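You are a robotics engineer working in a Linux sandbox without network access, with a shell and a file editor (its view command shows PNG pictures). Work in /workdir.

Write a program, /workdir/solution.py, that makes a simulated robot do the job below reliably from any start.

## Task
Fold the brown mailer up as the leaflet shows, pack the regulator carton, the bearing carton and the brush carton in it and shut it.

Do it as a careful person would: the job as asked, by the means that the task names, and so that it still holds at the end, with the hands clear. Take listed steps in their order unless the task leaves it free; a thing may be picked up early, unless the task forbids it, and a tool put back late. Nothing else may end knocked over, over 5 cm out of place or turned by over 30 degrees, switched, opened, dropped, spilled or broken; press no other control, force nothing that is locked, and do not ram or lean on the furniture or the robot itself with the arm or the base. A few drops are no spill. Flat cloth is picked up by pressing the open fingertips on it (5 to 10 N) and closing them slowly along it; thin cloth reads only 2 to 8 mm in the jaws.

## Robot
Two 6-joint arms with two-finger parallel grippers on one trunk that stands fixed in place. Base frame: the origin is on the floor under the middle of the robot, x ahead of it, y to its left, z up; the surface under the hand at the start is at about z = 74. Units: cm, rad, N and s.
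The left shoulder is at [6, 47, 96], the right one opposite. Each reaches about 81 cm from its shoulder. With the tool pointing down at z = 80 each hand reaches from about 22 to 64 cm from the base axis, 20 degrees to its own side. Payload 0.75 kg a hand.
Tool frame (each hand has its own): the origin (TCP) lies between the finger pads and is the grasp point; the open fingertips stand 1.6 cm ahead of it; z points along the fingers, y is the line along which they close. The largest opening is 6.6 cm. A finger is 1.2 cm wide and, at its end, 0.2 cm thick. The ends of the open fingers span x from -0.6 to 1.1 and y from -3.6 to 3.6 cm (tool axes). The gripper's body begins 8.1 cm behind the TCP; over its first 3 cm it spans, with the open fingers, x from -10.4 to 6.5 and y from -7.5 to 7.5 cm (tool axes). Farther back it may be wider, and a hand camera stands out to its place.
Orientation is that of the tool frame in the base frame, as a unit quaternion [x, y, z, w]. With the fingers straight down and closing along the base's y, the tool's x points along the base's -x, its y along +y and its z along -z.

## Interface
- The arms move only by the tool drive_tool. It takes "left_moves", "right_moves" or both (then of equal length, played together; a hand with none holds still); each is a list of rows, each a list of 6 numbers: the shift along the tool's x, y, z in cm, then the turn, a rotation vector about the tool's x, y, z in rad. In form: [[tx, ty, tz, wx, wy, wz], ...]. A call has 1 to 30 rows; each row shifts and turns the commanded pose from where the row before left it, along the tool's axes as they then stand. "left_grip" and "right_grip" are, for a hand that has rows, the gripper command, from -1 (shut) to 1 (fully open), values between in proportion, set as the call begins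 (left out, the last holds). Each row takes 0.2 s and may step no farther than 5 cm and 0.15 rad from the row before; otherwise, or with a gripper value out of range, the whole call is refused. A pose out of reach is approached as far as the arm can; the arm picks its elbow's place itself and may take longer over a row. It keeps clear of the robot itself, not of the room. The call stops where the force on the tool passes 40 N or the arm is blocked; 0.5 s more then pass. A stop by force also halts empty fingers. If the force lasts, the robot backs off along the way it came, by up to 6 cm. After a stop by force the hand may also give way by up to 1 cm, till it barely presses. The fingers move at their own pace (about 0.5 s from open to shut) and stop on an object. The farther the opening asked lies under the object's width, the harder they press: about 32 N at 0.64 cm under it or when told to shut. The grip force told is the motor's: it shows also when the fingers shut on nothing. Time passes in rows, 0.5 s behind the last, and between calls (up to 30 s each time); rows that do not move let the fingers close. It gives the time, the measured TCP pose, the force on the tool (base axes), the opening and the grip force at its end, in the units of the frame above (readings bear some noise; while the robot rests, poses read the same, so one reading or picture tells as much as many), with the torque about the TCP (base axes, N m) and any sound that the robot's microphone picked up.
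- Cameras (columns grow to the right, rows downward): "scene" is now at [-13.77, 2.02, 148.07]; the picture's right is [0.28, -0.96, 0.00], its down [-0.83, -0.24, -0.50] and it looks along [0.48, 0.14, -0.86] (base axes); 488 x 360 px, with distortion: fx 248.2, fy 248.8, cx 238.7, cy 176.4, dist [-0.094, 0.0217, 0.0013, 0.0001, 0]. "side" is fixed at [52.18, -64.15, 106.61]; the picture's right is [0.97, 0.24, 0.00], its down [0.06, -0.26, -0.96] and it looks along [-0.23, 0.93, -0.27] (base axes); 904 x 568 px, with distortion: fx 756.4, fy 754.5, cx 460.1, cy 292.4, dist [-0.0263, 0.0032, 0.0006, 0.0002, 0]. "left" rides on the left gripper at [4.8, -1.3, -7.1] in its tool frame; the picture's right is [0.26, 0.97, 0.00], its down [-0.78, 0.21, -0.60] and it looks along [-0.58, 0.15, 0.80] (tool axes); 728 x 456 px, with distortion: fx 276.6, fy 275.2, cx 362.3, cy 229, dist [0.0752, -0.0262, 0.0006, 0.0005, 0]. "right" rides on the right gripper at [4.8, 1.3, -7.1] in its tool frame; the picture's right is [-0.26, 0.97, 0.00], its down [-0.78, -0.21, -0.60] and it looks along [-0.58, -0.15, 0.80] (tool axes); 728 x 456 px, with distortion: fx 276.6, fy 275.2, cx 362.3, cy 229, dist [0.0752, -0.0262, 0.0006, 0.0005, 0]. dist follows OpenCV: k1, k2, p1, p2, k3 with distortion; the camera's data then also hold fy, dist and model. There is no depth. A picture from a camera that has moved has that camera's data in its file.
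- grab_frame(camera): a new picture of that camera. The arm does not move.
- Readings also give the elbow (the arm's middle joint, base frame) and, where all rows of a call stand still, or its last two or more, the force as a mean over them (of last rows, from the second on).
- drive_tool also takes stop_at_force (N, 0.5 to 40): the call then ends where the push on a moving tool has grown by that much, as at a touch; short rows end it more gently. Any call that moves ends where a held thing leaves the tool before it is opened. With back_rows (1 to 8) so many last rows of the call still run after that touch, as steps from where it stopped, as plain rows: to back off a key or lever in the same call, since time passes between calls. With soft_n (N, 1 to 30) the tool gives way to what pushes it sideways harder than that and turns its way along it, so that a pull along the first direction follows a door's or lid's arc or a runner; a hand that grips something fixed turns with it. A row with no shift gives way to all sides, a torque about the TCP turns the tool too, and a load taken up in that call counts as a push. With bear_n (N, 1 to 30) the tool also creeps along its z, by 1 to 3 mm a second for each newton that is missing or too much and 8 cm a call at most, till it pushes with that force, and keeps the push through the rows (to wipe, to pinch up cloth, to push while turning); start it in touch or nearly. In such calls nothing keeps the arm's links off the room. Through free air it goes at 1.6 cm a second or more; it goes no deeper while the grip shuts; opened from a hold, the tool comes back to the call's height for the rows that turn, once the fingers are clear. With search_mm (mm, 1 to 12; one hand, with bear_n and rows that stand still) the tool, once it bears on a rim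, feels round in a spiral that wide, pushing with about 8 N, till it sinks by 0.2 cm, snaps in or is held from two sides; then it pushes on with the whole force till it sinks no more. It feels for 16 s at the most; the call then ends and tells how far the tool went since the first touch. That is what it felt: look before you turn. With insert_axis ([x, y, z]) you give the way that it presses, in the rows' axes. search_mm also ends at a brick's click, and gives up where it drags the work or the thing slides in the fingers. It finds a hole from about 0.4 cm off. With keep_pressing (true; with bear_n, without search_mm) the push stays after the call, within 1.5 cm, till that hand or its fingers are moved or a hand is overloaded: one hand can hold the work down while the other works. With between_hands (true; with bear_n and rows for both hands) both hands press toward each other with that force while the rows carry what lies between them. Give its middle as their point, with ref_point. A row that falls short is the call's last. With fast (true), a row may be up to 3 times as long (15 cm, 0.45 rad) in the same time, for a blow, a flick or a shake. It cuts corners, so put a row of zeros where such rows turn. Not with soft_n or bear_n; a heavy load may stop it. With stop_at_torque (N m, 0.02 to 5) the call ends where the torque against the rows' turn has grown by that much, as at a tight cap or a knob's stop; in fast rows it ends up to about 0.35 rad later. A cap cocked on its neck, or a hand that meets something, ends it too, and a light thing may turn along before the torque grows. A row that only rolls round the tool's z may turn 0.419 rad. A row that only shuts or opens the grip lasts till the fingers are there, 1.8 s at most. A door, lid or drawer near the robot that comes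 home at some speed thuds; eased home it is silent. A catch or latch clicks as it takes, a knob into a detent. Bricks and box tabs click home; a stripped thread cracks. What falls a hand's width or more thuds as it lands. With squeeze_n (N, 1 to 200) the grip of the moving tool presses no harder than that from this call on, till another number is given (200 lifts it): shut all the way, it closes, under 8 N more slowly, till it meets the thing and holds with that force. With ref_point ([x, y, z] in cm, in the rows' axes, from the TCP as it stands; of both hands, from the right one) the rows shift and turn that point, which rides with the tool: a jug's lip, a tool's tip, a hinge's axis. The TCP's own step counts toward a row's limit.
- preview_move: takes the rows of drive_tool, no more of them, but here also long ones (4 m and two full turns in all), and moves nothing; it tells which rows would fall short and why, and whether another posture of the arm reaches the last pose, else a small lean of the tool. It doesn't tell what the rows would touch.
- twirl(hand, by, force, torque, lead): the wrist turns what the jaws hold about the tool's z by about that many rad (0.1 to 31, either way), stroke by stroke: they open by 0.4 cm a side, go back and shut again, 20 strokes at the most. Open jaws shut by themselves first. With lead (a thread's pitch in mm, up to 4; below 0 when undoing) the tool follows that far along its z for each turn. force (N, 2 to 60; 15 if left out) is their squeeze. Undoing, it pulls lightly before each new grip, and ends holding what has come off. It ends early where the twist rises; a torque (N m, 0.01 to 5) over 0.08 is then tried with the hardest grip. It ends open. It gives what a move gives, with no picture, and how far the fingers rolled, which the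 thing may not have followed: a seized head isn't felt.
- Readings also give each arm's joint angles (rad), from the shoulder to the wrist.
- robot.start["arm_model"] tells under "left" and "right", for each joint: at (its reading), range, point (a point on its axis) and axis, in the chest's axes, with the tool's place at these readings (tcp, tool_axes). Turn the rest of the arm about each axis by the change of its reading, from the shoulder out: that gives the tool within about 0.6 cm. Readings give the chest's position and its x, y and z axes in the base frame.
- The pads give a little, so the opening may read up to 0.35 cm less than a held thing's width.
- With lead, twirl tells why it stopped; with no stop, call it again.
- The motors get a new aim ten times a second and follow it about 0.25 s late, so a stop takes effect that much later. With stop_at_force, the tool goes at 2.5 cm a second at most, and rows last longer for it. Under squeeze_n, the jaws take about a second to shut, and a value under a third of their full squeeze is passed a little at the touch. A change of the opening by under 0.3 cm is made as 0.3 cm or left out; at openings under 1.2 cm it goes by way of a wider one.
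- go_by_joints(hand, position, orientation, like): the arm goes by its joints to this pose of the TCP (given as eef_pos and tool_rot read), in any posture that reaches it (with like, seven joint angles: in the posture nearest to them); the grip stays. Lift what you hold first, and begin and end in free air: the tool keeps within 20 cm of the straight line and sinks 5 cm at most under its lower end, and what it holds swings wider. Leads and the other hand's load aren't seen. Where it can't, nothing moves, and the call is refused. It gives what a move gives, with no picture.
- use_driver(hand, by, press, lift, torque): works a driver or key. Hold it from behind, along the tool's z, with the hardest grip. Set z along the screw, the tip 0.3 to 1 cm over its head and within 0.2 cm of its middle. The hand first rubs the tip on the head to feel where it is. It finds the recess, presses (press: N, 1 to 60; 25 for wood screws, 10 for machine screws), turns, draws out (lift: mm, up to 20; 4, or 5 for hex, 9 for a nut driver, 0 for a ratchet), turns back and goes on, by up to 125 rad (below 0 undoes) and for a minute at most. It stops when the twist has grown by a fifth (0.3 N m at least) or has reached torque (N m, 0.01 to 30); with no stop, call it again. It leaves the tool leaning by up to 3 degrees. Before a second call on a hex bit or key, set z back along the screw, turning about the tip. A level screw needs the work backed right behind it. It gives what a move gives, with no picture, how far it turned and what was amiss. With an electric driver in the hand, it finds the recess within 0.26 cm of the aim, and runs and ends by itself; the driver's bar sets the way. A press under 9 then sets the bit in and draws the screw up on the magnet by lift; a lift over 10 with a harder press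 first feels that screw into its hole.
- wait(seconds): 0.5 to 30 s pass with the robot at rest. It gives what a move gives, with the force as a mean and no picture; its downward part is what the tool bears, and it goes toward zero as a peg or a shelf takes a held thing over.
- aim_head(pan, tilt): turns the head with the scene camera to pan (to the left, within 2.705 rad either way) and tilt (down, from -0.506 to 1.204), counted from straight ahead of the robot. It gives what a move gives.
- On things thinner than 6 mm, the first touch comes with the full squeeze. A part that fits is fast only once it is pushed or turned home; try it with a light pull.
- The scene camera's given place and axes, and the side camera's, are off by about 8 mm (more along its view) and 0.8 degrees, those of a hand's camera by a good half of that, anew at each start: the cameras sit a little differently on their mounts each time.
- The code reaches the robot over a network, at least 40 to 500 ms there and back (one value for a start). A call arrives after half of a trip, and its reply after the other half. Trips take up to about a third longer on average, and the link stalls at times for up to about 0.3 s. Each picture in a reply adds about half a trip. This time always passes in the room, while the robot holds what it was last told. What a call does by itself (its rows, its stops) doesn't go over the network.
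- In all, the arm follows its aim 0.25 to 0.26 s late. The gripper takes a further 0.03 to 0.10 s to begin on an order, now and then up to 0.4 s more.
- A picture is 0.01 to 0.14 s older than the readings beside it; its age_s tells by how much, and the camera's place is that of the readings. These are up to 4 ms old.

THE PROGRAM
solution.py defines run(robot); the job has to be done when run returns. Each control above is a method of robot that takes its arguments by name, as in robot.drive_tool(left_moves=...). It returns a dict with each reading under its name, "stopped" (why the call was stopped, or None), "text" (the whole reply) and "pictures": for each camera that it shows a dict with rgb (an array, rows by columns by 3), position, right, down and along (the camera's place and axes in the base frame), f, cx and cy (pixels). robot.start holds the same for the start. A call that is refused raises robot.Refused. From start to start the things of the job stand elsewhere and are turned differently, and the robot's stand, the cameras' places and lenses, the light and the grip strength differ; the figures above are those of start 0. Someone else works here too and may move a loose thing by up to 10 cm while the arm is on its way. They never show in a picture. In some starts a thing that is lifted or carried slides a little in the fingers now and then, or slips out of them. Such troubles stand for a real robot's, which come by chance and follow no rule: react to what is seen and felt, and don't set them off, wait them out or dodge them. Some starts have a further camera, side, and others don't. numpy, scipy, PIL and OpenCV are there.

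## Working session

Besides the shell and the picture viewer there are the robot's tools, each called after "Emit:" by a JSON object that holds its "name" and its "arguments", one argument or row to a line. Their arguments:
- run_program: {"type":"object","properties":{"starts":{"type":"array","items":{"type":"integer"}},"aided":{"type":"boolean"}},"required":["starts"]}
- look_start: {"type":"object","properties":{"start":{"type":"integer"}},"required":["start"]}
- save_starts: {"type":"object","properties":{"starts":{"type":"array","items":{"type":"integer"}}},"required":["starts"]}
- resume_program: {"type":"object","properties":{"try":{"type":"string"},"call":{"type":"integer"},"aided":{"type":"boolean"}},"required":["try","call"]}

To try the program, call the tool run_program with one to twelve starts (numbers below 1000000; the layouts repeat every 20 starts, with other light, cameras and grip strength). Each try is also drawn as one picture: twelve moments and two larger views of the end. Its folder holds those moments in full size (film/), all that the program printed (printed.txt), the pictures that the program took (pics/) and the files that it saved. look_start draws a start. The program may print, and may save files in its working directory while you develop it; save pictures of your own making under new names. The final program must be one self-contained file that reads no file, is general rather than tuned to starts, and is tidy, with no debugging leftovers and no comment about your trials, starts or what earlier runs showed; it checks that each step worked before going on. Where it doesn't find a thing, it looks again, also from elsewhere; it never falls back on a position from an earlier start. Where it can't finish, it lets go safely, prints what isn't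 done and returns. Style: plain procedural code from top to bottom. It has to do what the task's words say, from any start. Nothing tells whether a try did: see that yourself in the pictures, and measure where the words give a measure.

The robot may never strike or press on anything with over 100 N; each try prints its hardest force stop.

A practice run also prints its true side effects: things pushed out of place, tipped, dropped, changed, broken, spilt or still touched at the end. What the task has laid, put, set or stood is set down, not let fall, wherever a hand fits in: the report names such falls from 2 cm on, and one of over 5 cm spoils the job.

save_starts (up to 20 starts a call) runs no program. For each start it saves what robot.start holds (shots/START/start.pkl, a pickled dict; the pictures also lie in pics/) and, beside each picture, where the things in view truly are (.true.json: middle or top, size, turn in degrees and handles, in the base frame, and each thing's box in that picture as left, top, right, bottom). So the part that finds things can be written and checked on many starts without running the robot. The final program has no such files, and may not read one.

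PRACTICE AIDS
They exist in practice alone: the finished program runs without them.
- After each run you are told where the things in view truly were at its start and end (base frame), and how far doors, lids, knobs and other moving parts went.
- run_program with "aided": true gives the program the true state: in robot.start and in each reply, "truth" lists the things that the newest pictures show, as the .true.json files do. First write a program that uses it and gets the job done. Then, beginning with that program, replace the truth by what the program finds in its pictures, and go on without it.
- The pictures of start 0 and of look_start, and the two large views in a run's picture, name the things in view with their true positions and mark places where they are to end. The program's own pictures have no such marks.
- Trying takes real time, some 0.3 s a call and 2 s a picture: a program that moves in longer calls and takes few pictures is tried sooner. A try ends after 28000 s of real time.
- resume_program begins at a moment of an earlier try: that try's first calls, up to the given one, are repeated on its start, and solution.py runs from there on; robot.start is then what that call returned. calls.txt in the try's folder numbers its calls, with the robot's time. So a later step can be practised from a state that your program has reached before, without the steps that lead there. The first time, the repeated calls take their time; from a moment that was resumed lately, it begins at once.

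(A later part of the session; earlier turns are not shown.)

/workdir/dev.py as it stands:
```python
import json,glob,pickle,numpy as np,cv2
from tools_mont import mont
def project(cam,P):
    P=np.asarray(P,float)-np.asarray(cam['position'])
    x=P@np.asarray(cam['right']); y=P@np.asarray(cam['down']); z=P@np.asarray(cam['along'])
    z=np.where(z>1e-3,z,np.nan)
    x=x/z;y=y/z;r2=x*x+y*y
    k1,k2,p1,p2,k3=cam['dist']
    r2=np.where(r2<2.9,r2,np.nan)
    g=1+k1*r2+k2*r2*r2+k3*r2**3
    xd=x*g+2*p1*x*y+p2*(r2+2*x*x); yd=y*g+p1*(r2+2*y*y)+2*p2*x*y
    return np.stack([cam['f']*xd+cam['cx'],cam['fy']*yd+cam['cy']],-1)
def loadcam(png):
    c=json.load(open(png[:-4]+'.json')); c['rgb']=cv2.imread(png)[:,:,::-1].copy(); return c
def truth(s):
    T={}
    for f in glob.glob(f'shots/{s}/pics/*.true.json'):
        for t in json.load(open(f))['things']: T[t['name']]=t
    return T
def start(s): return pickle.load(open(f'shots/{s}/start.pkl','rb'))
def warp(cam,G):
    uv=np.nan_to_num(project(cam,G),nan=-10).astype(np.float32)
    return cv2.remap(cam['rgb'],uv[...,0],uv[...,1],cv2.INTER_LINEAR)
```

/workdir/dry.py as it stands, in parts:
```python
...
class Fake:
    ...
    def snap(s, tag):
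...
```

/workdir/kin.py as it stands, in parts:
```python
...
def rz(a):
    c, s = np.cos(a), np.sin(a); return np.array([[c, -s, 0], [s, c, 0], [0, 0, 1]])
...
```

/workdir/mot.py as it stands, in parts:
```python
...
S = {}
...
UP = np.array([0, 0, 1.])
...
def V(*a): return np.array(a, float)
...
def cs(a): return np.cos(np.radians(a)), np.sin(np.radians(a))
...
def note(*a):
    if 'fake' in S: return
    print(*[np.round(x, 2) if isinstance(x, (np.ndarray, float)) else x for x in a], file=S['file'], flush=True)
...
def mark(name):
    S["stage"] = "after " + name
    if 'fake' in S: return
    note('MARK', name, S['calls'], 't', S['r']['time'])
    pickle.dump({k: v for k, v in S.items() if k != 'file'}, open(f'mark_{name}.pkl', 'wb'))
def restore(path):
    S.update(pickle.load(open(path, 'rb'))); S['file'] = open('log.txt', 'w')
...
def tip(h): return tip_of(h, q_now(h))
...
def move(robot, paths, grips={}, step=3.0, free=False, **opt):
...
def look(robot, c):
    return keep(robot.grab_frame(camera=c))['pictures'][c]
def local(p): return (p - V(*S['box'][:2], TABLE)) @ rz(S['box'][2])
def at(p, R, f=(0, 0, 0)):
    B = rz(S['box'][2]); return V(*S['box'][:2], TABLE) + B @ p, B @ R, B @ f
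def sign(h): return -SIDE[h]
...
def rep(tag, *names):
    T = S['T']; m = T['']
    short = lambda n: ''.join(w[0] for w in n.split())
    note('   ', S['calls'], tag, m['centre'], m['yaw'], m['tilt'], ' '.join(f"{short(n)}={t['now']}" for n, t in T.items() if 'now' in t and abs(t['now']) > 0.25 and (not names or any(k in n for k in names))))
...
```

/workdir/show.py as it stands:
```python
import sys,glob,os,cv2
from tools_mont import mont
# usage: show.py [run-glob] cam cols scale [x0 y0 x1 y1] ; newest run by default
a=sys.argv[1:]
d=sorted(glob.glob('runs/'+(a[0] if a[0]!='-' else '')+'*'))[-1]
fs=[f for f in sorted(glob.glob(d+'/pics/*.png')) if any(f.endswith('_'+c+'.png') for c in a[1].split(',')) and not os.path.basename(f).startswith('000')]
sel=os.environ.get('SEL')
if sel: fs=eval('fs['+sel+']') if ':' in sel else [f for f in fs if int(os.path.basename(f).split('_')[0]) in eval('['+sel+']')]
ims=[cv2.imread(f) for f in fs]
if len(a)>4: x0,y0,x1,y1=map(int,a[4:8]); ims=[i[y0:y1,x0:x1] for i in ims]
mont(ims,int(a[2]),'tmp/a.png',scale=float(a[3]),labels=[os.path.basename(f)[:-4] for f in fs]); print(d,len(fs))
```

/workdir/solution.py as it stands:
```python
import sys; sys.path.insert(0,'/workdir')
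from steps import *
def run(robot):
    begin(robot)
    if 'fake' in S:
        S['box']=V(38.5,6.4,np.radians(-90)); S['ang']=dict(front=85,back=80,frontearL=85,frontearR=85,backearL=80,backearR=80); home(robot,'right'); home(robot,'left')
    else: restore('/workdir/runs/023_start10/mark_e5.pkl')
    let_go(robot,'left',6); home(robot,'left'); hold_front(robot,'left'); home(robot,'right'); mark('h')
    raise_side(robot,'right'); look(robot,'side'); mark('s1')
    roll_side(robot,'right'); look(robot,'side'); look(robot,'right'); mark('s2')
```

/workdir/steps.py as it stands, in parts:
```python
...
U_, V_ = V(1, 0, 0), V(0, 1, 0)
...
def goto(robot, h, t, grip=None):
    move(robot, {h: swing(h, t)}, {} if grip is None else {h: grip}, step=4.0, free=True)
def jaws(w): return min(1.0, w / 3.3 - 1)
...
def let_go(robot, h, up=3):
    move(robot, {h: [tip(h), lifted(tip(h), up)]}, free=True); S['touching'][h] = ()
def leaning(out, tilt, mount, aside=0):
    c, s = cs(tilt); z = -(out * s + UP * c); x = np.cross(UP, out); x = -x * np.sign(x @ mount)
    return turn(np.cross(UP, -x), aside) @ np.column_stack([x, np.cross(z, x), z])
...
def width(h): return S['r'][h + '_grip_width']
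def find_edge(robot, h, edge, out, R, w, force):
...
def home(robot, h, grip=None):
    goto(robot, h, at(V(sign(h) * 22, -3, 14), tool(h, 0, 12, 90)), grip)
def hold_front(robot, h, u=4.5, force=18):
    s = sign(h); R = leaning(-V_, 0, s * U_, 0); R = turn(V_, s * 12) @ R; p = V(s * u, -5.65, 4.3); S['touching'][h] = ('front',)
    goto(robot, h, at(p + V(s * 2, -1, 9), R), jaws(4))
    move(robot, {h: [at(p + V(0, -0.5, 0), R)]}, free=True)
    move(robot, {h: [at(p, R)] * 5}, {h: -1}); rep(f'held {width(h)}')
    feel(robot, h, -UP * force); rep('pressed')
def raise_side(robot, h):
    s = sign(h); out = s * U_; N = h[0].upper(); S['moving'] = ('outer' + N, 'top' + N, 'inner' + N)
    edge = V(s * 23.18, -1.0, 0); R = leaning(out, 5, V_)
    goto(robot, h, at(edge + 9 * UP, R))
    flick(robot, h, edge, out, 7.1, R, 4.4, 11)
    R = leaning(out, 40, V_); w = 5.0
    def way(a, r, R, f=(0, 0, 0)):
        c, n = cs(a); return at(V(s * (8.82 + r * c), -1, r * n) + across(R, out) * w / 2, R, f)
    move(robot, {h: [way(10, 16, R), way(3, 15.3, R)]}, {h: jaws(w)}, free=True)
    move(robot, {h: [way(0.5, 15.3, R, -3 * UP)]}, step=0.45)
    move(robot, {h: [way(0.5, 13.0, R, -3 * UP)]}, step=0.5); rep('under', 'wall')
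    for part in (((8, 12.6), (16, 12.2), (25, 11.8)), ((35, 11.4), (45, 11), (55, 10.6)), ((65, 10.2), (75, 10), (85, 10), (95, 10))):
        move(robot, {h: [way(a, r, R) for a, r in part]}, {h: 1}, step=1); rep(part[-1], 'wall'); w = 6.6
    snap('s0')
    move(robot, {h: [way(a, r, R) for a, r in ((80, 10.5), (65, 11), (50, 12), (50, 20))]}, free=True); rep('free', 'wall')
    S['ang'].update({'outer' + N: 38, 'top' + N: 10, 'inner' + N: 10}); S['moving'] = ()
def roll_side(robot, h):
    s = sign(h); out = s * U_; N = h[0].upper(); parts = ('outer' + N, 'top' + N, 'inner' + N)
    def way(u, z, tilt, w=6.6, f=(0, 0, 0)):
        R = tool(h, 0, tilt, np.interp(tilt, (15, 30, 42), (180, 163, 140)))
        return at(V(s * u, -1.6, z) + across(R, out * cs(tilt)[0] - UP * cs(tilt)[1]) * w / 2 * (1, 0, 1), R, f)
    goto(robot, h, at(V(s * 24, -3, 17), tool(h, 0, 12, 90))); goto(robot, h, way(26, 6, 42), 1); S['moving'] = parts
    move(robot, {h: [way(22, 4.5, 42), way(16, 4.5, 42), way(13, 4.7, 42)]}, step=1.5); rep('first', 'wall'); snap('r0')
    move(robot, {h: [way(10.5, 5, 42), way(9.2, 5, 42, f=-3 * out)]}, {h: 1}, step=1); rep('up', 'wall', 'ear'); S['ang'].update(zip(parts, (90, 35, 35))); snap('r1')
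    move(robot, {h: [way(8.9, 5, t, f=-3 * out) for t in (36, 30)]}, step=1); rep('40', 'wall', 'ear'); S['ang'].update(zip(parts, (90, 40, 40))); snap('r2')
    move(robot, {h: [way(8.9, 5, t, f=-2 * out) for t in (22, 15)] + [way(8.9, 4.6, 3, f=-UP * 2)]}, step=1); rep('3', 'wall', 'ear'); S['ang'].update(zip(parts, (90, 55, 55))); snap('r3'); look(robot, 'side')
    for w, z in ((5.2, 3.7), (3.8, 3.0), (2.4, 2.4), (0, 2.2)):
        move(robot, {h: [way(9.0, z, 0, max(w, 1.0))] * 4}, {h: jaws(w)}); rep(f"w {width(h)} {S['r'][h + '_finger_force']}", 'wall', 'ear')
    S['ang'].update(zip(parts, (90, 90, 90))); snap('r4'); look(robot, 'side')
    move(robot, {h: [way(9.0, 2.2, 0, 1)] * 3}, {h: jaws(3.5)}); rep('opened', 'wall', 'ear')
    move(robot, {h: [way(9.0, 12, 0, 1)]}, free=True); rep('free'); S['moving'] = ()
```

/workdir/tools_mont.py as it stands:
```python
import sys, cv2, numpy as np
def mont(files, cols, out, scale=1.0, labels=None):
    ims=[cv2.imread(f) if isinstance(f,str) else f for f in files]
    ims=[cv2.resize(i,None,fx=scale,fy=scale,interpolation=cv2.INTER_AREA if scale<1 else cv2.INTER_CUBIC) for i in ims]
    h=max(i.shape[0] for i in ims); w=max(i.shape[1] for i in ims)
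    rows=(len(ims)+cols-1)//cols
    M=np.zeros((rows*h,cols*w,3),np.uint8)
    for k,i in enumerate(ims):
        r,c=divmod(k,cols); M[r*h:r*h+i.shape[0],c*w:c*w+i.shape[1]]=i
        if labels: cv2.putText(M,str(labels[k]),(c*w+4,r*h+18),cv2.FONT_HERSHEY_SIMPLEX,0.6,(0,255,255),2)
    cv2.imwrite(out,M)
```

View /workdir/tmp/d.png

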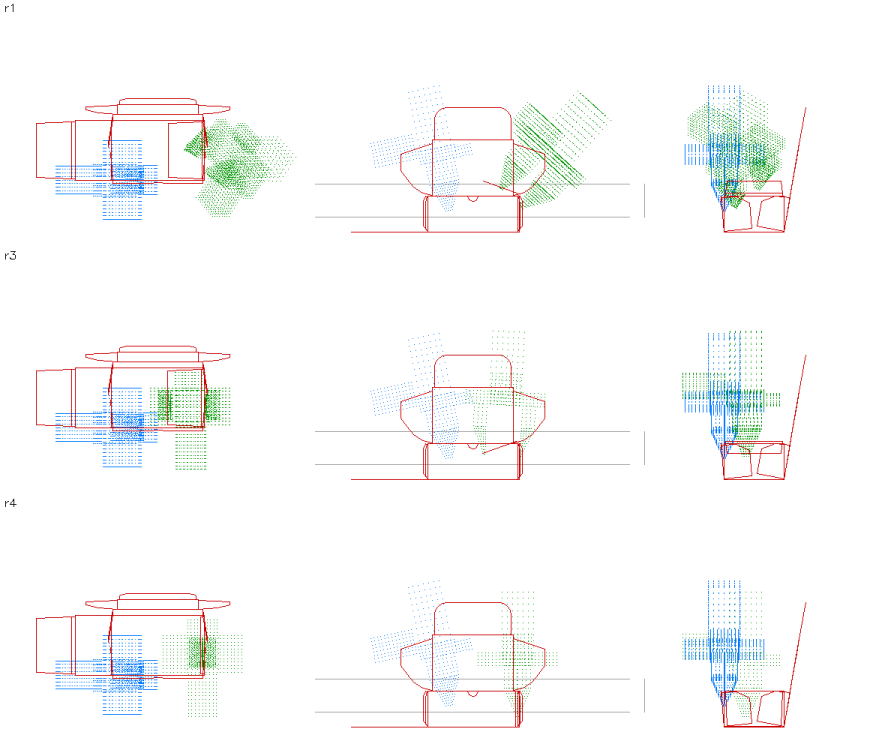

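```bash
cd /workdir; sed -i 's/def hold_front(robot, h, u=4.5, force=18)/def hold_front(robot, h, u=5.2, force=18)/; s/R = turn(V_, s \* 12) @ R/R = turn(V_, s * 17) @ R/' steps.py; python dry.py 10 | grep -E "hands|reach|ROW|lf:frontear"
```

```text
   call 1 None {'hands': 0.8}
   call 7 None {'lf:frontearL': 0.5}
   call 8 None {'lf:frontearL': 0.4}
   call 9 None {'lf:frontearL': 0.4}
   snap s0 {'lf:front': -0.1, 'lf:frontearL': 0.4}
   snap r0 {'lf:front': -0.1, 'lf:frontearL': 0.4, 'rf:outerR': 0.1, 'rf:topR': -0.1, 'rf:innerR': -0.1}
   snap r1 {'lf:front': -0.1, 'lf:frontearL': 0.4, 'rf:frontearR': 0.1, 'rf:outerR': -0.1, 'rf:topR': 0.8, 'rf:innerR': -0.1}
   snap r2 {'lf:front': -0.1, 'lf:frontearL': 0.4, 'rf:frontearR': -0.1, 'rf:outerR': -0.1, 'rf:topR': 0.6, 'rf:innerR': -0.1}
   call 34 after s1 {'rf:frontearR': -0.1, 'hands': 0.5}
   snap r3 {'lf:front': -0.1, 'lf:frontearL': 0.4, 'rf:frontearR': -0.1, 'rf:outerR': -0.1, 'rf:topR': 0.1, 'rf:innerR': -0.0}
   call 36 after s1 {'rf:frontearR': -0.1, 'hands': 0.8}
   snap r4 {'lf:front': -0.1, 'lf:frontearL': 0.4, 'rf:frontearR': -0.1, 'rf:backearR': 0.5, 'rf:outerR': -0.1, 'rf:topR': -0.1, 'rf:innerR': -0.1}
```

Emit:
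{"name": "resume_program", "arguments": {
  "try": "runs/023_start10",
  "call": 131,
  "aided": true
}}

```text
start 10: the program ran to its end; ended at 354 s after 42 calls; force stops 0; side effects: mailer front is still touched; picture: runs/024_start10/film.png
truly, at the start (base frame, cm): brown mailer middle [35.5, 1.3, 74.1], turned -93.0 degrees; regulator carton middle [36.8, -30.8, 75.0], turned 1.0 degrees; brown mailer inside top [35.9, 1.3, 74.3], turned -93.0 degrees; bearing carton middle [62.8, -21.8, 74.8], turned 87.0 degrees; brush carton middle [48.1, -28.0, 74.8], turned 67.0 degrees; brown mailer front wall middle [26.4, 1.7, 74.1], turned to -0.0 degrees (shut 90.0, open 0.0); brown mailer back wall middle [44.6, 0.9, 74.1], turned to -0.0 degrees (shut 90.0, open 0.0); brown mailer right outer wall middle [34.9, -10.9, 74.1], turned to -0.0 degrees (shut 90.0, open 0.0); brown mailer left outer wall middle [36.0, 13.6, 74.1], turned to -0.0 degrees (shut 90.0, open 0.0); large heat sink middle [39.2, -43.3, 75.4], turned -84.0 degrees; brown mailer right front ear middle [26.0, -9.3, 74.1], turned to -0.0 degrees (shut 90.0, open 0.0); brown mailer right back ear middle [43.9, -10.1, 74.1], turned to 0.0 degrees (shut 90.0, open 0.0); brown mailer left front ear middle [27.0, 12.7, 74.1], turned to -0.0 degrees (shut 90.0, open 0.0); lead frame middle [49.9, -44.6, 74.4], turned -98.0 degrees; brown mailer left back ear middle [44.9, 11.9, 74.1], turned to 0.0 degrees (shut 90.0, open 0.0); brown mailer right wall top middle [34.8, -14.7, 74.1], turned to 0.0 degrees (shut 90.0, open 0.0)
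truly, at the end (base frame, cm): brown mailer middle [38.2, 6.5, 74.2], turned -89.0 degrees; regulator carton middle [36.8, -30.8, 75.0], turned 1.0 degrees; brown mailer inside top [38.6, 6.5, 74.3], turned -89.0 degrees; bearing carton middle [62.8, -21.8, 74.8], turned 87.0 degrees; brush carton middle [48.1, -28.0, 74.8], turned 67.0 degrees; brown mailer left front ear middle [34.9, 15.1, 77.5], turned to 86.4 degrees (shut 90.0, open 0.0); brown mailer front wall middle [32.5, 6.4, 77.6], turned to 89.0 degrees (shut 90.0, open 0.0); brown mailer right front ear middle [35.2, -2.3, 77.5], turned to 83.9 degrees (shut 90.0, open 0.0); brown mailer left outer wall middle [38.0, 18.8, 74.2], turned to 0.1 degrees (shut 90.0, open 0.0); brown mailer right back ear middle [43.2, -2.5, 78.2], turned to 76.9 degrees (shut 90.0, open 0.0); brown mailer left back ear middle [42.9, 15.5, 78.2], turned to 79.8 degrees (shut 90.0, open 0.0); brown mailer right lid wing middle [49.5, -3.6, 85.3], turned to -0.1 degrees (shut 90.0, open 0.0); brown mailer left wall top middle [38.0, 22.6, 74.2], turned to 1.1 degrees (shut 90.0, open 0.0); brown mailer right outer wall middle [38.4, -5.8, 74.2], turned to 0.2 degrees (shut 90.0, open 0.0); brown mailer back wall middle [45.4, 6.6, 77.3], turned to 64.6 degrees (shut 90.0, open 0.0); brown mailer lid middle [49.3, 6.7, 85.3], turned to -1.4 degrees (shut 90.0, open 0.0)
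truly, parts that move: brown mailer front wall turns from 90 (shut) to 0 (open) degrees: -0 at the start, -0 to 90.5 on the way, 89 at the end; brown mailer back wall turns from 90 (shut) to 0 (open) degrees: -0 at the start, -0 to 83.5 on the way, 64.6 at the end; brown mailer right outer wall turns from 90 (shut) to 0 (open) degrees: -0 at the start, -0.4 to 0.5 on the way, 0.2 at the end; brown mailer left outer wall turns from 90 (shut) to 0 (open) degrees: -0 at the start, -0.1 to 4.9 on the way, 0.1 at the end; brown mailer right front ear turns from 90 (shut) to 0 (open) degrees: -0 at the start, -18.5 to 163.4 on the way, 83.9 at the end; brown mailer right back ear turns from 90 (shut) to 0 (open) degrees: 0 at the start, -11.3 to 151.5 on the way, 76.9 at the end; brown mailer left front ear turns from 90 (shut) to 0 (open) degrees: -0 at the start, -18.5 to 168.9 on the way, 86.4 at the end; brown mailer left back ear turns from 90 (shut) to 0 (open) degrees: 0 at the start, -11.3 to 157.9 on the way, 79.8 at the end
```

```bash
cd /workdir; cat runs/024_start10/log.txt | cut -c1-190; python show.py - side 3 0.62 150 130 650 568
```

```text
    137 held 0.2 [38.3, 6.5, 74.2] -89.0 0 fw=89.2 bw=64.5 rfe=83.7 rbe=77.0 lfe=86.4 lbe=79.8 rwt=0.7 llw=19.8 l=0.6 tf=0.6 lwt=1.2
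    138 pressed [38.3, 6.5, 74.2] -89.0 0 fw=89.2 bw=64.5 rfe=83.7 rbe=77.0 lfe=86.4 lbe=79.8 rwt=0.7 llw=19.8 l=0.6 tf=0.6 lwt=1.2
MARK h 139 t 298.6
  edge 1.34 -0.05 z -0.26 -0.24 load 3.5 2.2
    146 12 load 7 [38.2, 6.5, 74.2] -89.0 0 fw=89.2 bw=64.6 rfe=83.7 rbe=77.0 lfe=86.4 lbe=79.8 rwt=5.9 llw=19.8 l=0.6 tf=0.6 lwt=1.2 riw=6.0
    147 25 load 7 [38.2, 6.5, 74.2] -89.0 0 fw=89.2 bw=64.6 rfe=83.7 rbe=77.0 lfe=86.4 lbe=79.8 rwt=11.5 llw=19.8 l=0.6 tf=0.6 lwt=1.2 riw=11.9
    148 36 load 5 [38.2, 6.5, 74.2] -89.0 0 fw=89.2 bw=64.6 rfe=83.7 rbe=77.0 lfe=86.4 lbe=79.8 rwt=14.9 llw=19.8 l=0.6 tf=0.6 lwt=1.2 riw=19.1
    149 set [38.2, 6.5, 74.2] -89.0 0 fw=89.1 bw=64.6 rfe=83.7 rbe=77.0 lfe=86.4 lbe=79.8 rwt=-1.6 llw=19.8 l=0.6 tf=0.6 lwt=1.2 riw=2.5
    152 under [38.2, 6.5, 74.2] -89.0 0 fw=89.0 bw=64.6 rwt=-1.6 lwt=1.2 riw=2.5
    153 (25, 11.8) [38.2, 6.5, 74.2] -89.0 0 fw=89.2 bw=64.6 rwt=0.5 lwt=1.2 riw=4.9
    154 (55, 10.6) [38.2, 6.5, 74.2] -89.0 0 fw=89.1 bw=64.6 rwt=0.5 lwt=1.1 riw=4.9
    155 (95, 10) [38.2, 6.5, 74.2] -89.0 0 fw=89.1 bw=64.6 rwt=0.5 lwt=1.1 riw=4.9
    156 free [38.2, 6.5, 74.2] -89.0 0 fw=89.1 bw=64.6 rwt=0.5 lwt=1.1 riw=4.9
MARK s1 157 t 329.4
    160 first [38.2, 6.5, 74.2] -89.0 0 fw=89.1 bw=64.6 rwt=0.5 lwt=1.1 riw=4.9
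    161 up [38.2, 6.5, 74.2] -89.0 0 fw=89.1 bw=64.6 rfe=83.7 rbe=77.0 lfe=86.4 lbe=79.8 rwt=0.5 lwt=1.1 riw=4.9
    162 40 [38.2, 6.5, 74.2] -89.0 0 fw=89.1 bw=64.6 rfe=89.1 rbe=77.0 lfe=86.4 lbe=79.8 rwt=0.5 lwt=1.1 riw=4.9
    163 3 [38.2, 6.5, 74.2] -89.0 0 fw=89.1 bw=64.6 rfe=85.4 rbe=77.0 lfe=86.4 lbe=79.8 rwt=0.5 lwt=1.1 riw=4.9
    165 w 5.21 0.3 [38.2, 6.5, 74.2] -89.0 0 fw=89.1 bw=64.6 rfe=85.0 rbe=77.0 lfe=86.4 lbe=79.8 rwt=0.5 lwt=1.1 riw=4.9
    166 w 3.79 0.0 [38.2, 6.5, 74.2] -89.0 0 fw=89.1 bw=64.6 rfe=83.9 rbe=77.0 lfe=86.4 lbe=79.8 rwt=0.5 lwt=1.1 riw=4.9
    167 w 2.4 0.1 [38.2, 6.5, 74.2] -89.0 0 fw=89.1 bw=64.6 rfe=83.9 rbe=77.0 lfe=86.4 lbe=79.8 rwt=0.5 lwt=1.1 riw=4.9
    168 w 0.2 26.0 [38.2, 6.5, 74.2] -89.0 0 fw=89.0 bw=64.6 rfe=90.9 rbe=76.9 lfe=86.4 lbe=79.8 rwt=0.5 lwt=1.1 riw=4.9
    170 opened [38.2, 6.5, 74.2] -89.0 0 fw=89.0 bw=64.6 rfe=83.9 rbe=76.9 lfe=86.4 lbe=79.8 rwt=0.5 lwt=1.1 riw=4.9
    171 free [38.2, 6.5, 74.2] -89.0 0 fw=89.0 bw=64.6 rfe=83.9 rbe=76.9 lfe=86.4 lbe=79.8 rwt=0.5 llw=19.8 l=-1.4 tf=0.6 lwt=1.1 riw=4.9
MARK s2 173 t 354.2
runs/024_start10 4
```

View /workdir/tmp/a.png

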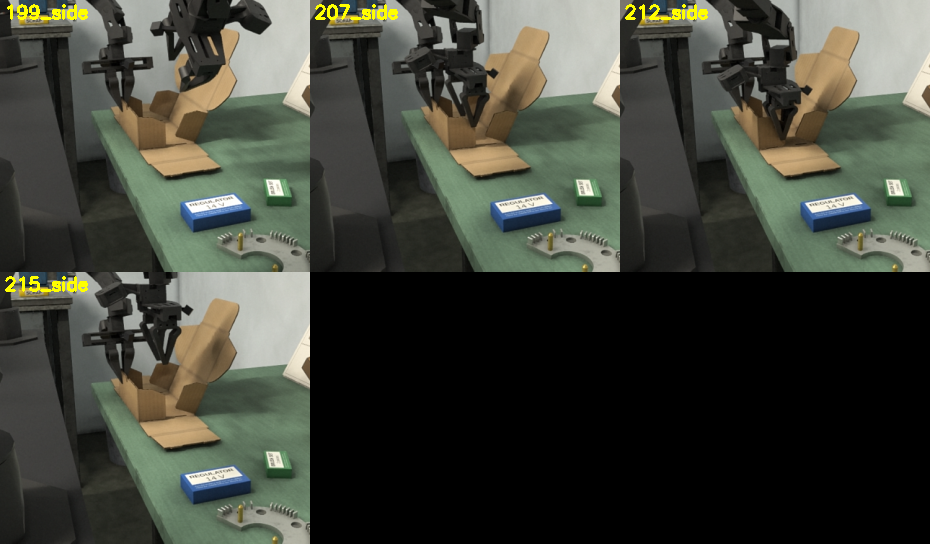

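```bash
cd /workdir; python - <<'E'
s=open('steps.py').read()
i=s.index('def raise_side'); j=s.index('def roll_side')
s=s[:i]+'''def raise_side(robot, h):
    s = sign(h); out = s * U_; N = h[0].upper(); S['moving'] = ('outer' + N, 'top' + N, 'inner' + N)
    edge = V(s * 23.18, -1.0, 0); R0 = leaning(out, 5, -V_); w, force, length = 4.4, 11, 7.1
    goto(robot, h, at(edge + 9 * UP, R0))
    p, R, slack = find_edge(robot, h, edge, out, R0, w, force)
    way = lambda a: at(p + out * length * (cs(a)[0] - 1) + UP * (length * cs(a)[1] - np.interp(a, (40, 70), (0, 1.2))), R, -force * out * np.interp(a, (20, 36, 70), (1, 0.7, 0.15)))
    move(robot, {h: [(*way(0)[:2], way(0)[2] - 3 * UP)]})
    move(robot, {h: [way(a) for a in (4, 8, 12, 16, 20, 25, 30, 36)]}, step=0.3); rep(f'36 load {50 * (width(h) - slack):.0f}', 'wall')
    move(robot, {h: [way(a) for a in (44, 52, 60, 68)]}, step=0.5); rep(f'68 load {50 * (width(h) - slack):.0f}', 'wall')
    R = leaning(out, 0, -V_)
    held = lambda a: at(V(s * (8.82 + 6.9 * cs(a)[0] + 0.68 * cs(45 + a / 2)[0]), -1, 4.0 + 6.9 * cs(a)[1] + 0.68 * cs(45 + a / 2)[1]), R)
    move(robot, {h: [held(0)]}, step=0.5); move(robot, {h: [held(0)] * 4}, {h: -1}); rep(f'pinch {width(h)}', 'wall')
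    move(robot, {h: [held(a) for a in (10, 20, 30, 40, 50, 60)]}, step=1); rep('60', 'wall', 'ear')
    move(robot, {h: [held(a) for a in (70, 80, 90)]}, step=1); rep('90', 'wall', 'ear'); snap('s0')
    move(robot, {h: [held(a) for a in (75, 60, 45)]}, step=1)
    move(robot, {h: [held(45)] * 3 + [(held(45)[0] + rz(S['box'][2]) @ V(s * 2, 0, 5), held(45)[1])]}, {h: 1}, free=True); rep('free', 'wall', 'ear')
    S['ang'].update({'outer' + N: 40, 'top' + N: 12, 'inner' + N: 12}); S['moving'] = ()
'''+s[j:]
open('steps.py','w').write(s)
s=open('solution.py').read()
s=s.replace("restore('/workdir/runs/023_start10/mark_e5.pkl')","restore('/workdir/runs/024_start10/mark_h.pkl')").replace("    let_go(robot,'left',6); home(robot,'left'); hold_front(robot,'left'); home(robot,'right'); mark('h')","    if 'fake' in S: hold_front(robot,'left')")
open('solution.py','w').write(s)
E
python dry.py 10 | grep -E "hands|reach|ROW|rb:"
```

```text
   call 1 None {'hands': 0.8}
   call 28 after s1 {'rf:frontearR': -0.1, 'hands': 0.5}
   call 30 after s1 {'rf:frontearR': -0.1, 'hands': 0.8}
```

Emit:
{"name": "resume_program", "arguments": {
  "try": "runs/024_start10",
  "call": 139,
  "aided": true
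}}

```text
start 10: the program ran to its end; ended at 355 s after 31 calls; force stops 0; side effects: mailer front is still touched; picture: runs/025_start10/film.png
truly, at the start (base frame, cm): brown mailer middle [35.5, 1.3, 74.1], turned -93.0 degrees; regulator carton middle [36.8, -30.8, 75.0], turned 1.0 degrees; brown mailer inside top [35.9, 1.3, 74.3], turned -93.0 degrees; bearing carton middle [62.8, -21.8, 74.8], turned 87.0 degrees; brush carton middle [48.1, -28.0, 74.8], turned 67.0 degrees; brown mailer front wall middle [26.4, 1.7, 74.1], turned to -0.0 degrees (shut 90.0, open 0.0); brown mailer back wall middle [44.6, 0.9, 74.1], turned to -0.0 degrees (shut 90.0, open 0.0); brown mailer right outer wall middle [34.9, -10.9, 74.1], turned to -0.0 degrees (shut 90.0, open 0.0); brown mailer left outer wall middle [36.0, 13.6, 74.1], turned to -0.0 degrees (shut 90.0, open 0.0); large heat sink middle [39.2, -43.3, 75.4], turned -84.0 degrees; brown mailer right front ear middle [26.0, -9.3, 74.1], turned to -0.0 degrees (shut 90.0, open 0.0); brown mailer right back ear middle [43.9, -10.1, 74.1], turned to 0.0 degrees (shut 90.0, open 0.0); brown mailer left front ear middle [27.0, 12.7, 74.1], turned to -0.0 degrees (shut 90.0, open 0.0); lead frame middle [49.9, -44.6, 74.4], turned -98.0 degrees; brown mailer left back ear middle [44.9, 11.9, 74.1], turned to 0.0 degrees (shut 90.0, open 0.0); brown mailer right wall top middle [34.8, -14.7, 74.1], turned to 0.0 degrees (shut 90.0, open 0.0)
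truly, at the end (base frame, cm): brown mailer middle [38.2, 6.5, 74.2], turned -89.0 degrees; regulator carton middle [36.8, -30.8, 75.0], turned 1.0 degrees; brown mailer inside top [38.6, 6.5, 74.3], turned -89.0 degrees; bearing carton middle [62.8, -21.8, 74.8], turned 87.0 degrees; brush carton middle [48.1, -28.0, 74.8], turned 67.0 degrees; brown mailer left front ear middle [34.9, 15.1, 77.5], turned to 86.4 degrees (shut 90.0, open 0.0); brown mailer front wall middle [32.5, 6.4, 77.6], turned to 88.9 degrees (shut 90.0, open 0.0); brown mailer right front ear middle [35.2, -2.3, 77.5], turned to 83.9 degrees (shut 90.0, open 0.0); brown mailer left outer wall middle [38.0, 18.8, 74.2], turned to 0.1 degrees (shut 90.0, open 0.0); brown mailer right back ear middle [43.2, -2.5, 78.2], turned to 76.9 degrees (shut 90.0, open 0.0); brown mailer left back ear middle [42.9, 15.5, 78.2], turned to 79.8 degrees (shut 90.0, open 0.0); brown mailer right lid wing middle [49.5, -3.6, 85.3], turned to -0.1 degrees (shut 90.0, open 0.0); brown mailer left wall top middle [38.0, 22.6, 74.2], turned to 1.1 degrees (shut 90.0, open 0.0); brown mailer right inner wall middle [38.5, -11.4, 77.2], turned to 63.3 degrees (shut 90.0, open 0.0); brown mailer right outer wall middle [38.4, -5.8, 74.2], turned to 0.0 degrees (shut 90.0, open 0.0); brown mailer back wall middle [45.4, 6.6, 77.3], turned to 64.6 degrees (shut 90.0, open 0.0)
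truly, parts that move: brown mailer front wall turns from 90 (shut) to 0 (open) degrees: -0 at the start, -0 to 89.3 on the way, 88.9 at the end; brown mailer back wall turns from 90 (shut) to 0 (open) degrees: -0 at the start, -0 to 64.6 on the way, 64.6 at the end; brown mailer right outer wall turns from 90 (shut) to 0 (open) degrees: -0 at the start, -0.2 to 8.9 on the way, 0 at the end; brown mailer left outer wall turns from 90 (shut) to 0 (open) degrees: -0 at the start, -0.1 to 0.1 on the way, 0.1 at the end; brown mailer right front ear turns from 90 (shut) to 0 (open) degrees: -0 at the start, -0 to 89.2 on the way, 83.9 at the end; brown mailer right back ear turns from 90 (shut) to 0 (open) degrees: 0 at the start, 0 to 77 on the way, 76.9 at the end; brown mailer left front ear turns from 90 (shut) to 0 (open) degrees: -0 at the start, -0 to 86.4 on the way, 86.4 at the end; brown mailer left back ear turns from 90 (shut) to 0 (open) degrees: 0 at the start, 0 to 79.8 on the way, 79.8 at the end
```

```bash
cd /workdir; cat runs/025_start10/log.txt | cut -c1-190 | sed 's/\[38.2, 6.5, 74.2\] -89.0 0//'
```

```text
  edge 1.04 -0.3 z -0.25 -0.22 load 5.0 2.0
    146 36 load 5  fw=89.3 bw=64.6 rwt=14.8 lwt=1.2 riw=21.4
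    147 68 load 6 [38.2, 6.5, 74.1] -89.0 0 fw=89.0 bw=64.6 rwt=1.7 lwt=1.2 riw=66.9
    149 pinch 0.0 [38.2, 6.5, 74.1] -89.0 0 fw=88.8 bw=64.6 rwt=-0.3 lwt=1.2 riw=105.9
    150 60  fw=89.2 bw=64.6 rfe=83.7 rbe=77.0 lfe=86.4 lbe=79.8 rwt=1.2 lwt=1.1 riw=54.8
    151 90  fw=89.2 bw=64.6 rfe=83.7 rbe=77.0 lfe=86.4 lbe=79.8 rwt=1.2 lwt=1.1 riw=54.8
    153 free  fw=89.1 bw=64.6 rfe=83.7 rbe=77.0 lfe=86.4 lbe=79.8 rwt=1.2 lwt=1.1 riw=54.8
MARK s1 154 t 328.4
    157 first  fw=89.1 bw=64.6 row=8.9 rwt=9.3 lwt=1.1 riw=109.8
    158 up  fw=89.1 bw=64.6 rfe=83.7 rbe=77.0 lfe=86.4 lbe=79.8 rwt=0.9 lwt=1.1 riw=70.2
    159 40  fw=89.1 bw=64.6 rfe=89.2 rbe=77.0 lfe=86.4 lbe=79.8 rwt=0.9 lwt=1.1 riw=63.3
    160 3  fw=89.1 bw=64.6 rfe=83.9 rbe=77.0 lfe=86.4 lbe=79.8 rwt=0.9 lwt=1.1 riw=63.3
    162 w 5.16 0.0  fw=89.1 bw=64.6 rfe=83.9 rbe=77.0 lfe=86.4 lbe=79.8 rwt=0.9 lwt=1.1 riw=63.3
    163 w 3.76 0.1  fw=89.1 bw=64.6 rfe=83.9 rbe=77.0 lfe=86.4 lbe=79.8 rwt=0.9 lwt=1.1 riw=63.3
    164 w 2.35 0.0  fw=89.1 bw=64.6 rfe=83.9 rbe=76.9 lfe=86.4 lbe=79.8 rwt=0.9 lwt=1.1 riw=63.3
    165 w 0.21 26.0  fw=88.8 bw=64.6 rfe=88.4 rbe=76.9 lfe=86.4 lbe=79.8 rwt=0.9 lwt=1.1 riw=63.3
    167 opened  fw=88.9 bw=64.6 rfe=83.9 rbe=76.9 lfe=86.4 lbe=79.8 rwt=0.9 lwt=1.1 riw=63.3
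    168 free  fw=88.9 bw=64.6 rfe=83.9 rbe=76.9 lfe=86.4 lbe=79.8 rwt=0.9 llw=19.8 l=0.6 tf=0.6 lwt=1.1 riw=63.3
MARK s2 170 t 354.6
```

```bash
cd /workdir; python - <<'E'
s=open('steps.py').read()
s=s.replace("move(robot, {h: [held(0)]}, step=0.5); move(robot, {h: [held(0)] * 4}, {h: -1}); rep(f'pinch {width(h)}', 'wall')",
"look(robot, 'side'); note(local(tip(h)[0])); move(robot, {h: [held(0)]}, step=0.5); rep('low', 'wall'); look(robot, 'side'); note(local(tip(h)[0]))\n    move(robot, {h: [held(0)] * 3}, {h: jaws(1.5)}); rep('1.5', 'wall'); look(robot, 'side'); move(robot, {h: [held(0)] * 6}, {h: -1}, squeeze_n=20); rep(f'pinch {width(h)}', 'wall'); look(robot, 'side'); assert 'fake' in S or width(h) > 0.05")
s=s.replace("4.0 + 6.9 * cs(a)[1]","3.6 + 6.9 * cs(a)[1]").replace("V(s * (8.82 + 6.9 * cs(a)[0] + 0.68 * cs(45 + a / 2)[0])","V(s * (8.82 + 6.9 * cs(a)[0] + 0.68 * cs(a)[0])")
open('steps.py','w').write(s)
E
python dry.py 10 | grep -E "hands|reach|ROW|rb:"
```

```text
   call 1 None {'hands': 0.8}
   call 33 after s1 {'rf:frontearR': -0.1, 'hands': 0.5}
   call 35 after s1 {'rf:frontearR': -0.1, 'hands': 0.8}
```

Emit:
{"name": "resume_program", "arguments": {
  "try": "runs/024_start10",
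  "call": 139,
  "aided": true
}}

```text
start 10: the program crashed; ended at 321 s after 15 calls; force stops 1, the hardest at 47 N; side effects: mailer front is still touched; mailer right inner is still touched; picture: runs/026_start10/film.png
truly, at the start (base frame, cm): brown mailer middle [35.5, 1.3, 74.1], turned -93.0 degrees; regulator carton middle [36.8, -30.8, 75.0], turned 1.0 degrees; brown mailer inside top [35.9, 1.3, 74.3], turned -93.0 degrees; bearing carton middle [62.8, -21.8, 74.8], turned 87.0 degrees; brush carton middle [48.1, -28.0, 74.8], turned 67.0 degrees; brown mailer front wall middle [26.4, 1.7, 74.1], turned to -0.0 degrees (shut 90.0, open 0.0); brown mailer back wall middle [44.6, 0.9, 74.1], turned to -0.0 degrees (shut 90.0, open 0.0); brown mailer right outer wall middle [34.9, -10.9, 74.1], turned to -0.0 degrees (shut 90.0, open 0.0); brown mailer left outer wall middle [36.0, 13.6, 74.1], turned to -0.0 degrees (shut 90.0, open 0.0); large heat sink middle [39.2, -43.3, 75.4], turned -84.0 degrees; brown mailer right front ear middle [26.0, -9.3, 74.1], turned to -0.0 degrees (shut 90.0, open 0.0); brown mailer right back ear middle [43.9, -10.1, 74.1], turned to 0.0 degrees (shut 90.0, open 0.0); brown mailer left front ear middle [27.0, 12.7, 74.1], turned to -0.0 degrees (shut 90.0, open 0.0); lead frame middle [49.9, -44.6, 74.4], turned -98.0 degrees; brown mailer left back ear middle [44.9, 11.9, 74.1], turned to 0.0 degrees (shut 90.0, open 0.0); brown mailer right wall top middle [34.8, -14.7, 74.1], turned to 0.0 degrees (shut 90.0, open 0.0)
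truly, at the end (base frame, cm): brown mailer middle [38.2, 6.5, 74.2], turned -89.0 degrees; regulator carton middle [36.8, -30.8, 75.0], turned 1.0 degrees; brown mailer inside top [38.6, 6.5, 74.3], turned -89.0 degrees; bearing carton middle [62.8, -21.8, 74.8], turned 87.0 degrees; brush carton middle [48.1, -28.0, 74.8], turned 67.0 degrees; brown mailer left front ear middle [34.9, 15.1, 77.5], turned to 86.4 degrees (shut 90.0, open 0.0); brown mailer right inner wall middle [38.5, -9.0, 77.4], turned to 106.2 degrees (shut 90.0, open 0.0); brown mailer front wall middle [32.5, 6.4, 77.6], turned to 89.2 degrees (shut 90.0, open 0.0); brown mailer right front ear middle [35.2, -2.3, 77.5], turned to 83.7 degrees (shut 90.0, open 0.0); brown mailer right wall top middle [38.5, -9.6, 74.1], turned to -0.8 degrees (shut 90.0, open 0.0); brown mailer right outer wall middle [38.5, -5.8, 74.1], turned to -0.1 degrees (shut 90.0, open 0.0); brown mailer right back ear middle [43.3, -2.4, 78.2], turned to 77.0 degrees (shut 90.0, open 0.0); brown mailer left outer wall middle [38.0, 18.8, 74.2], turned to 0.1 degrees (shut 90.0, open 0.0); brown mailer left back ear middle [42.9, 15.5, 78.2], turned to 79.8 degrees (shut 90.0, open 0.0); brown mailer left wall top middle [38.0, 22.6, 74.2], turned to 1.1 degrees (shut 90.0, open 0.0); brown mailer right lid wing middle [49.5, -3.5, 85.3], turned to -0.1 degrees (shut 90.0, open 0.0)
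truly, parts that move: brown mailer front wall turns from 90 (shut) to 0 (open) degrees: -0 at the start, -0 to 89.3 on the way, 89.2 at the end; brown mailer back wall turns from 90 (shut) to 0 (open) degrees: -0 at the start, -0 to 64.6 on the way, 64.6 at the end; brown mailer right outer wall turns from 90 (shut) to 0 (open) degrees: -0 at the start, -0.1 to 0.3 on the way, -0.1 at the end; brown mailer left outer wall turns from 90 (shut) to 0 (open) degrees: -0 at the start, -0 to 0.1 on the way, 0.1 at the end; brown mailer right front ear turns from 90 (shut) to 0 (open) degrees: -0 at the start, -0 to 83.7 on the way, 83.7 at the end; brown mailer right back ear turns from 90 (shut) to 0 (open) degrees: 0 at the start, 0 to 77 on the way, 77 at the end; brown mailer left front ear turns from 90 (shut) to 0 (open) degrees: -0 at the start, -0 to 86.4 on the way, 86.4 at the end; brown mailer left back ear turns from 90 (shut) to 0 (open) degrees: 0 at the start, 0 to 79.8 on the way, 79.8 at the end
Traceback (most recent call last):
  File "solution.py", line 9, in run
    raise_side(robot,'right'); look(robot,'side'); mark('s1')
    ~~~~~~~~~~^^^^^^^^^^^^^^^
  File "/workdir/steps.py", line 163, in raise_side
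    move(robot, {h: [held(0)] * 3}, {h: jaws(1.5)}); rep('1.5', 'wall'); look(robot, 'side'); move(robot, {h: [held(0)] * 6}, {h: -1}, squeeze_n=20); rep(f'pinch {width(h)}', 'wall'); look(robot, 'side'); assert 'fake' in S or width(h) > 0.05
                                                                                                                                                                                                                    ^^^^^^^^^^^^^^^^^^^^^^^^^^^^^^
AssertionError
```

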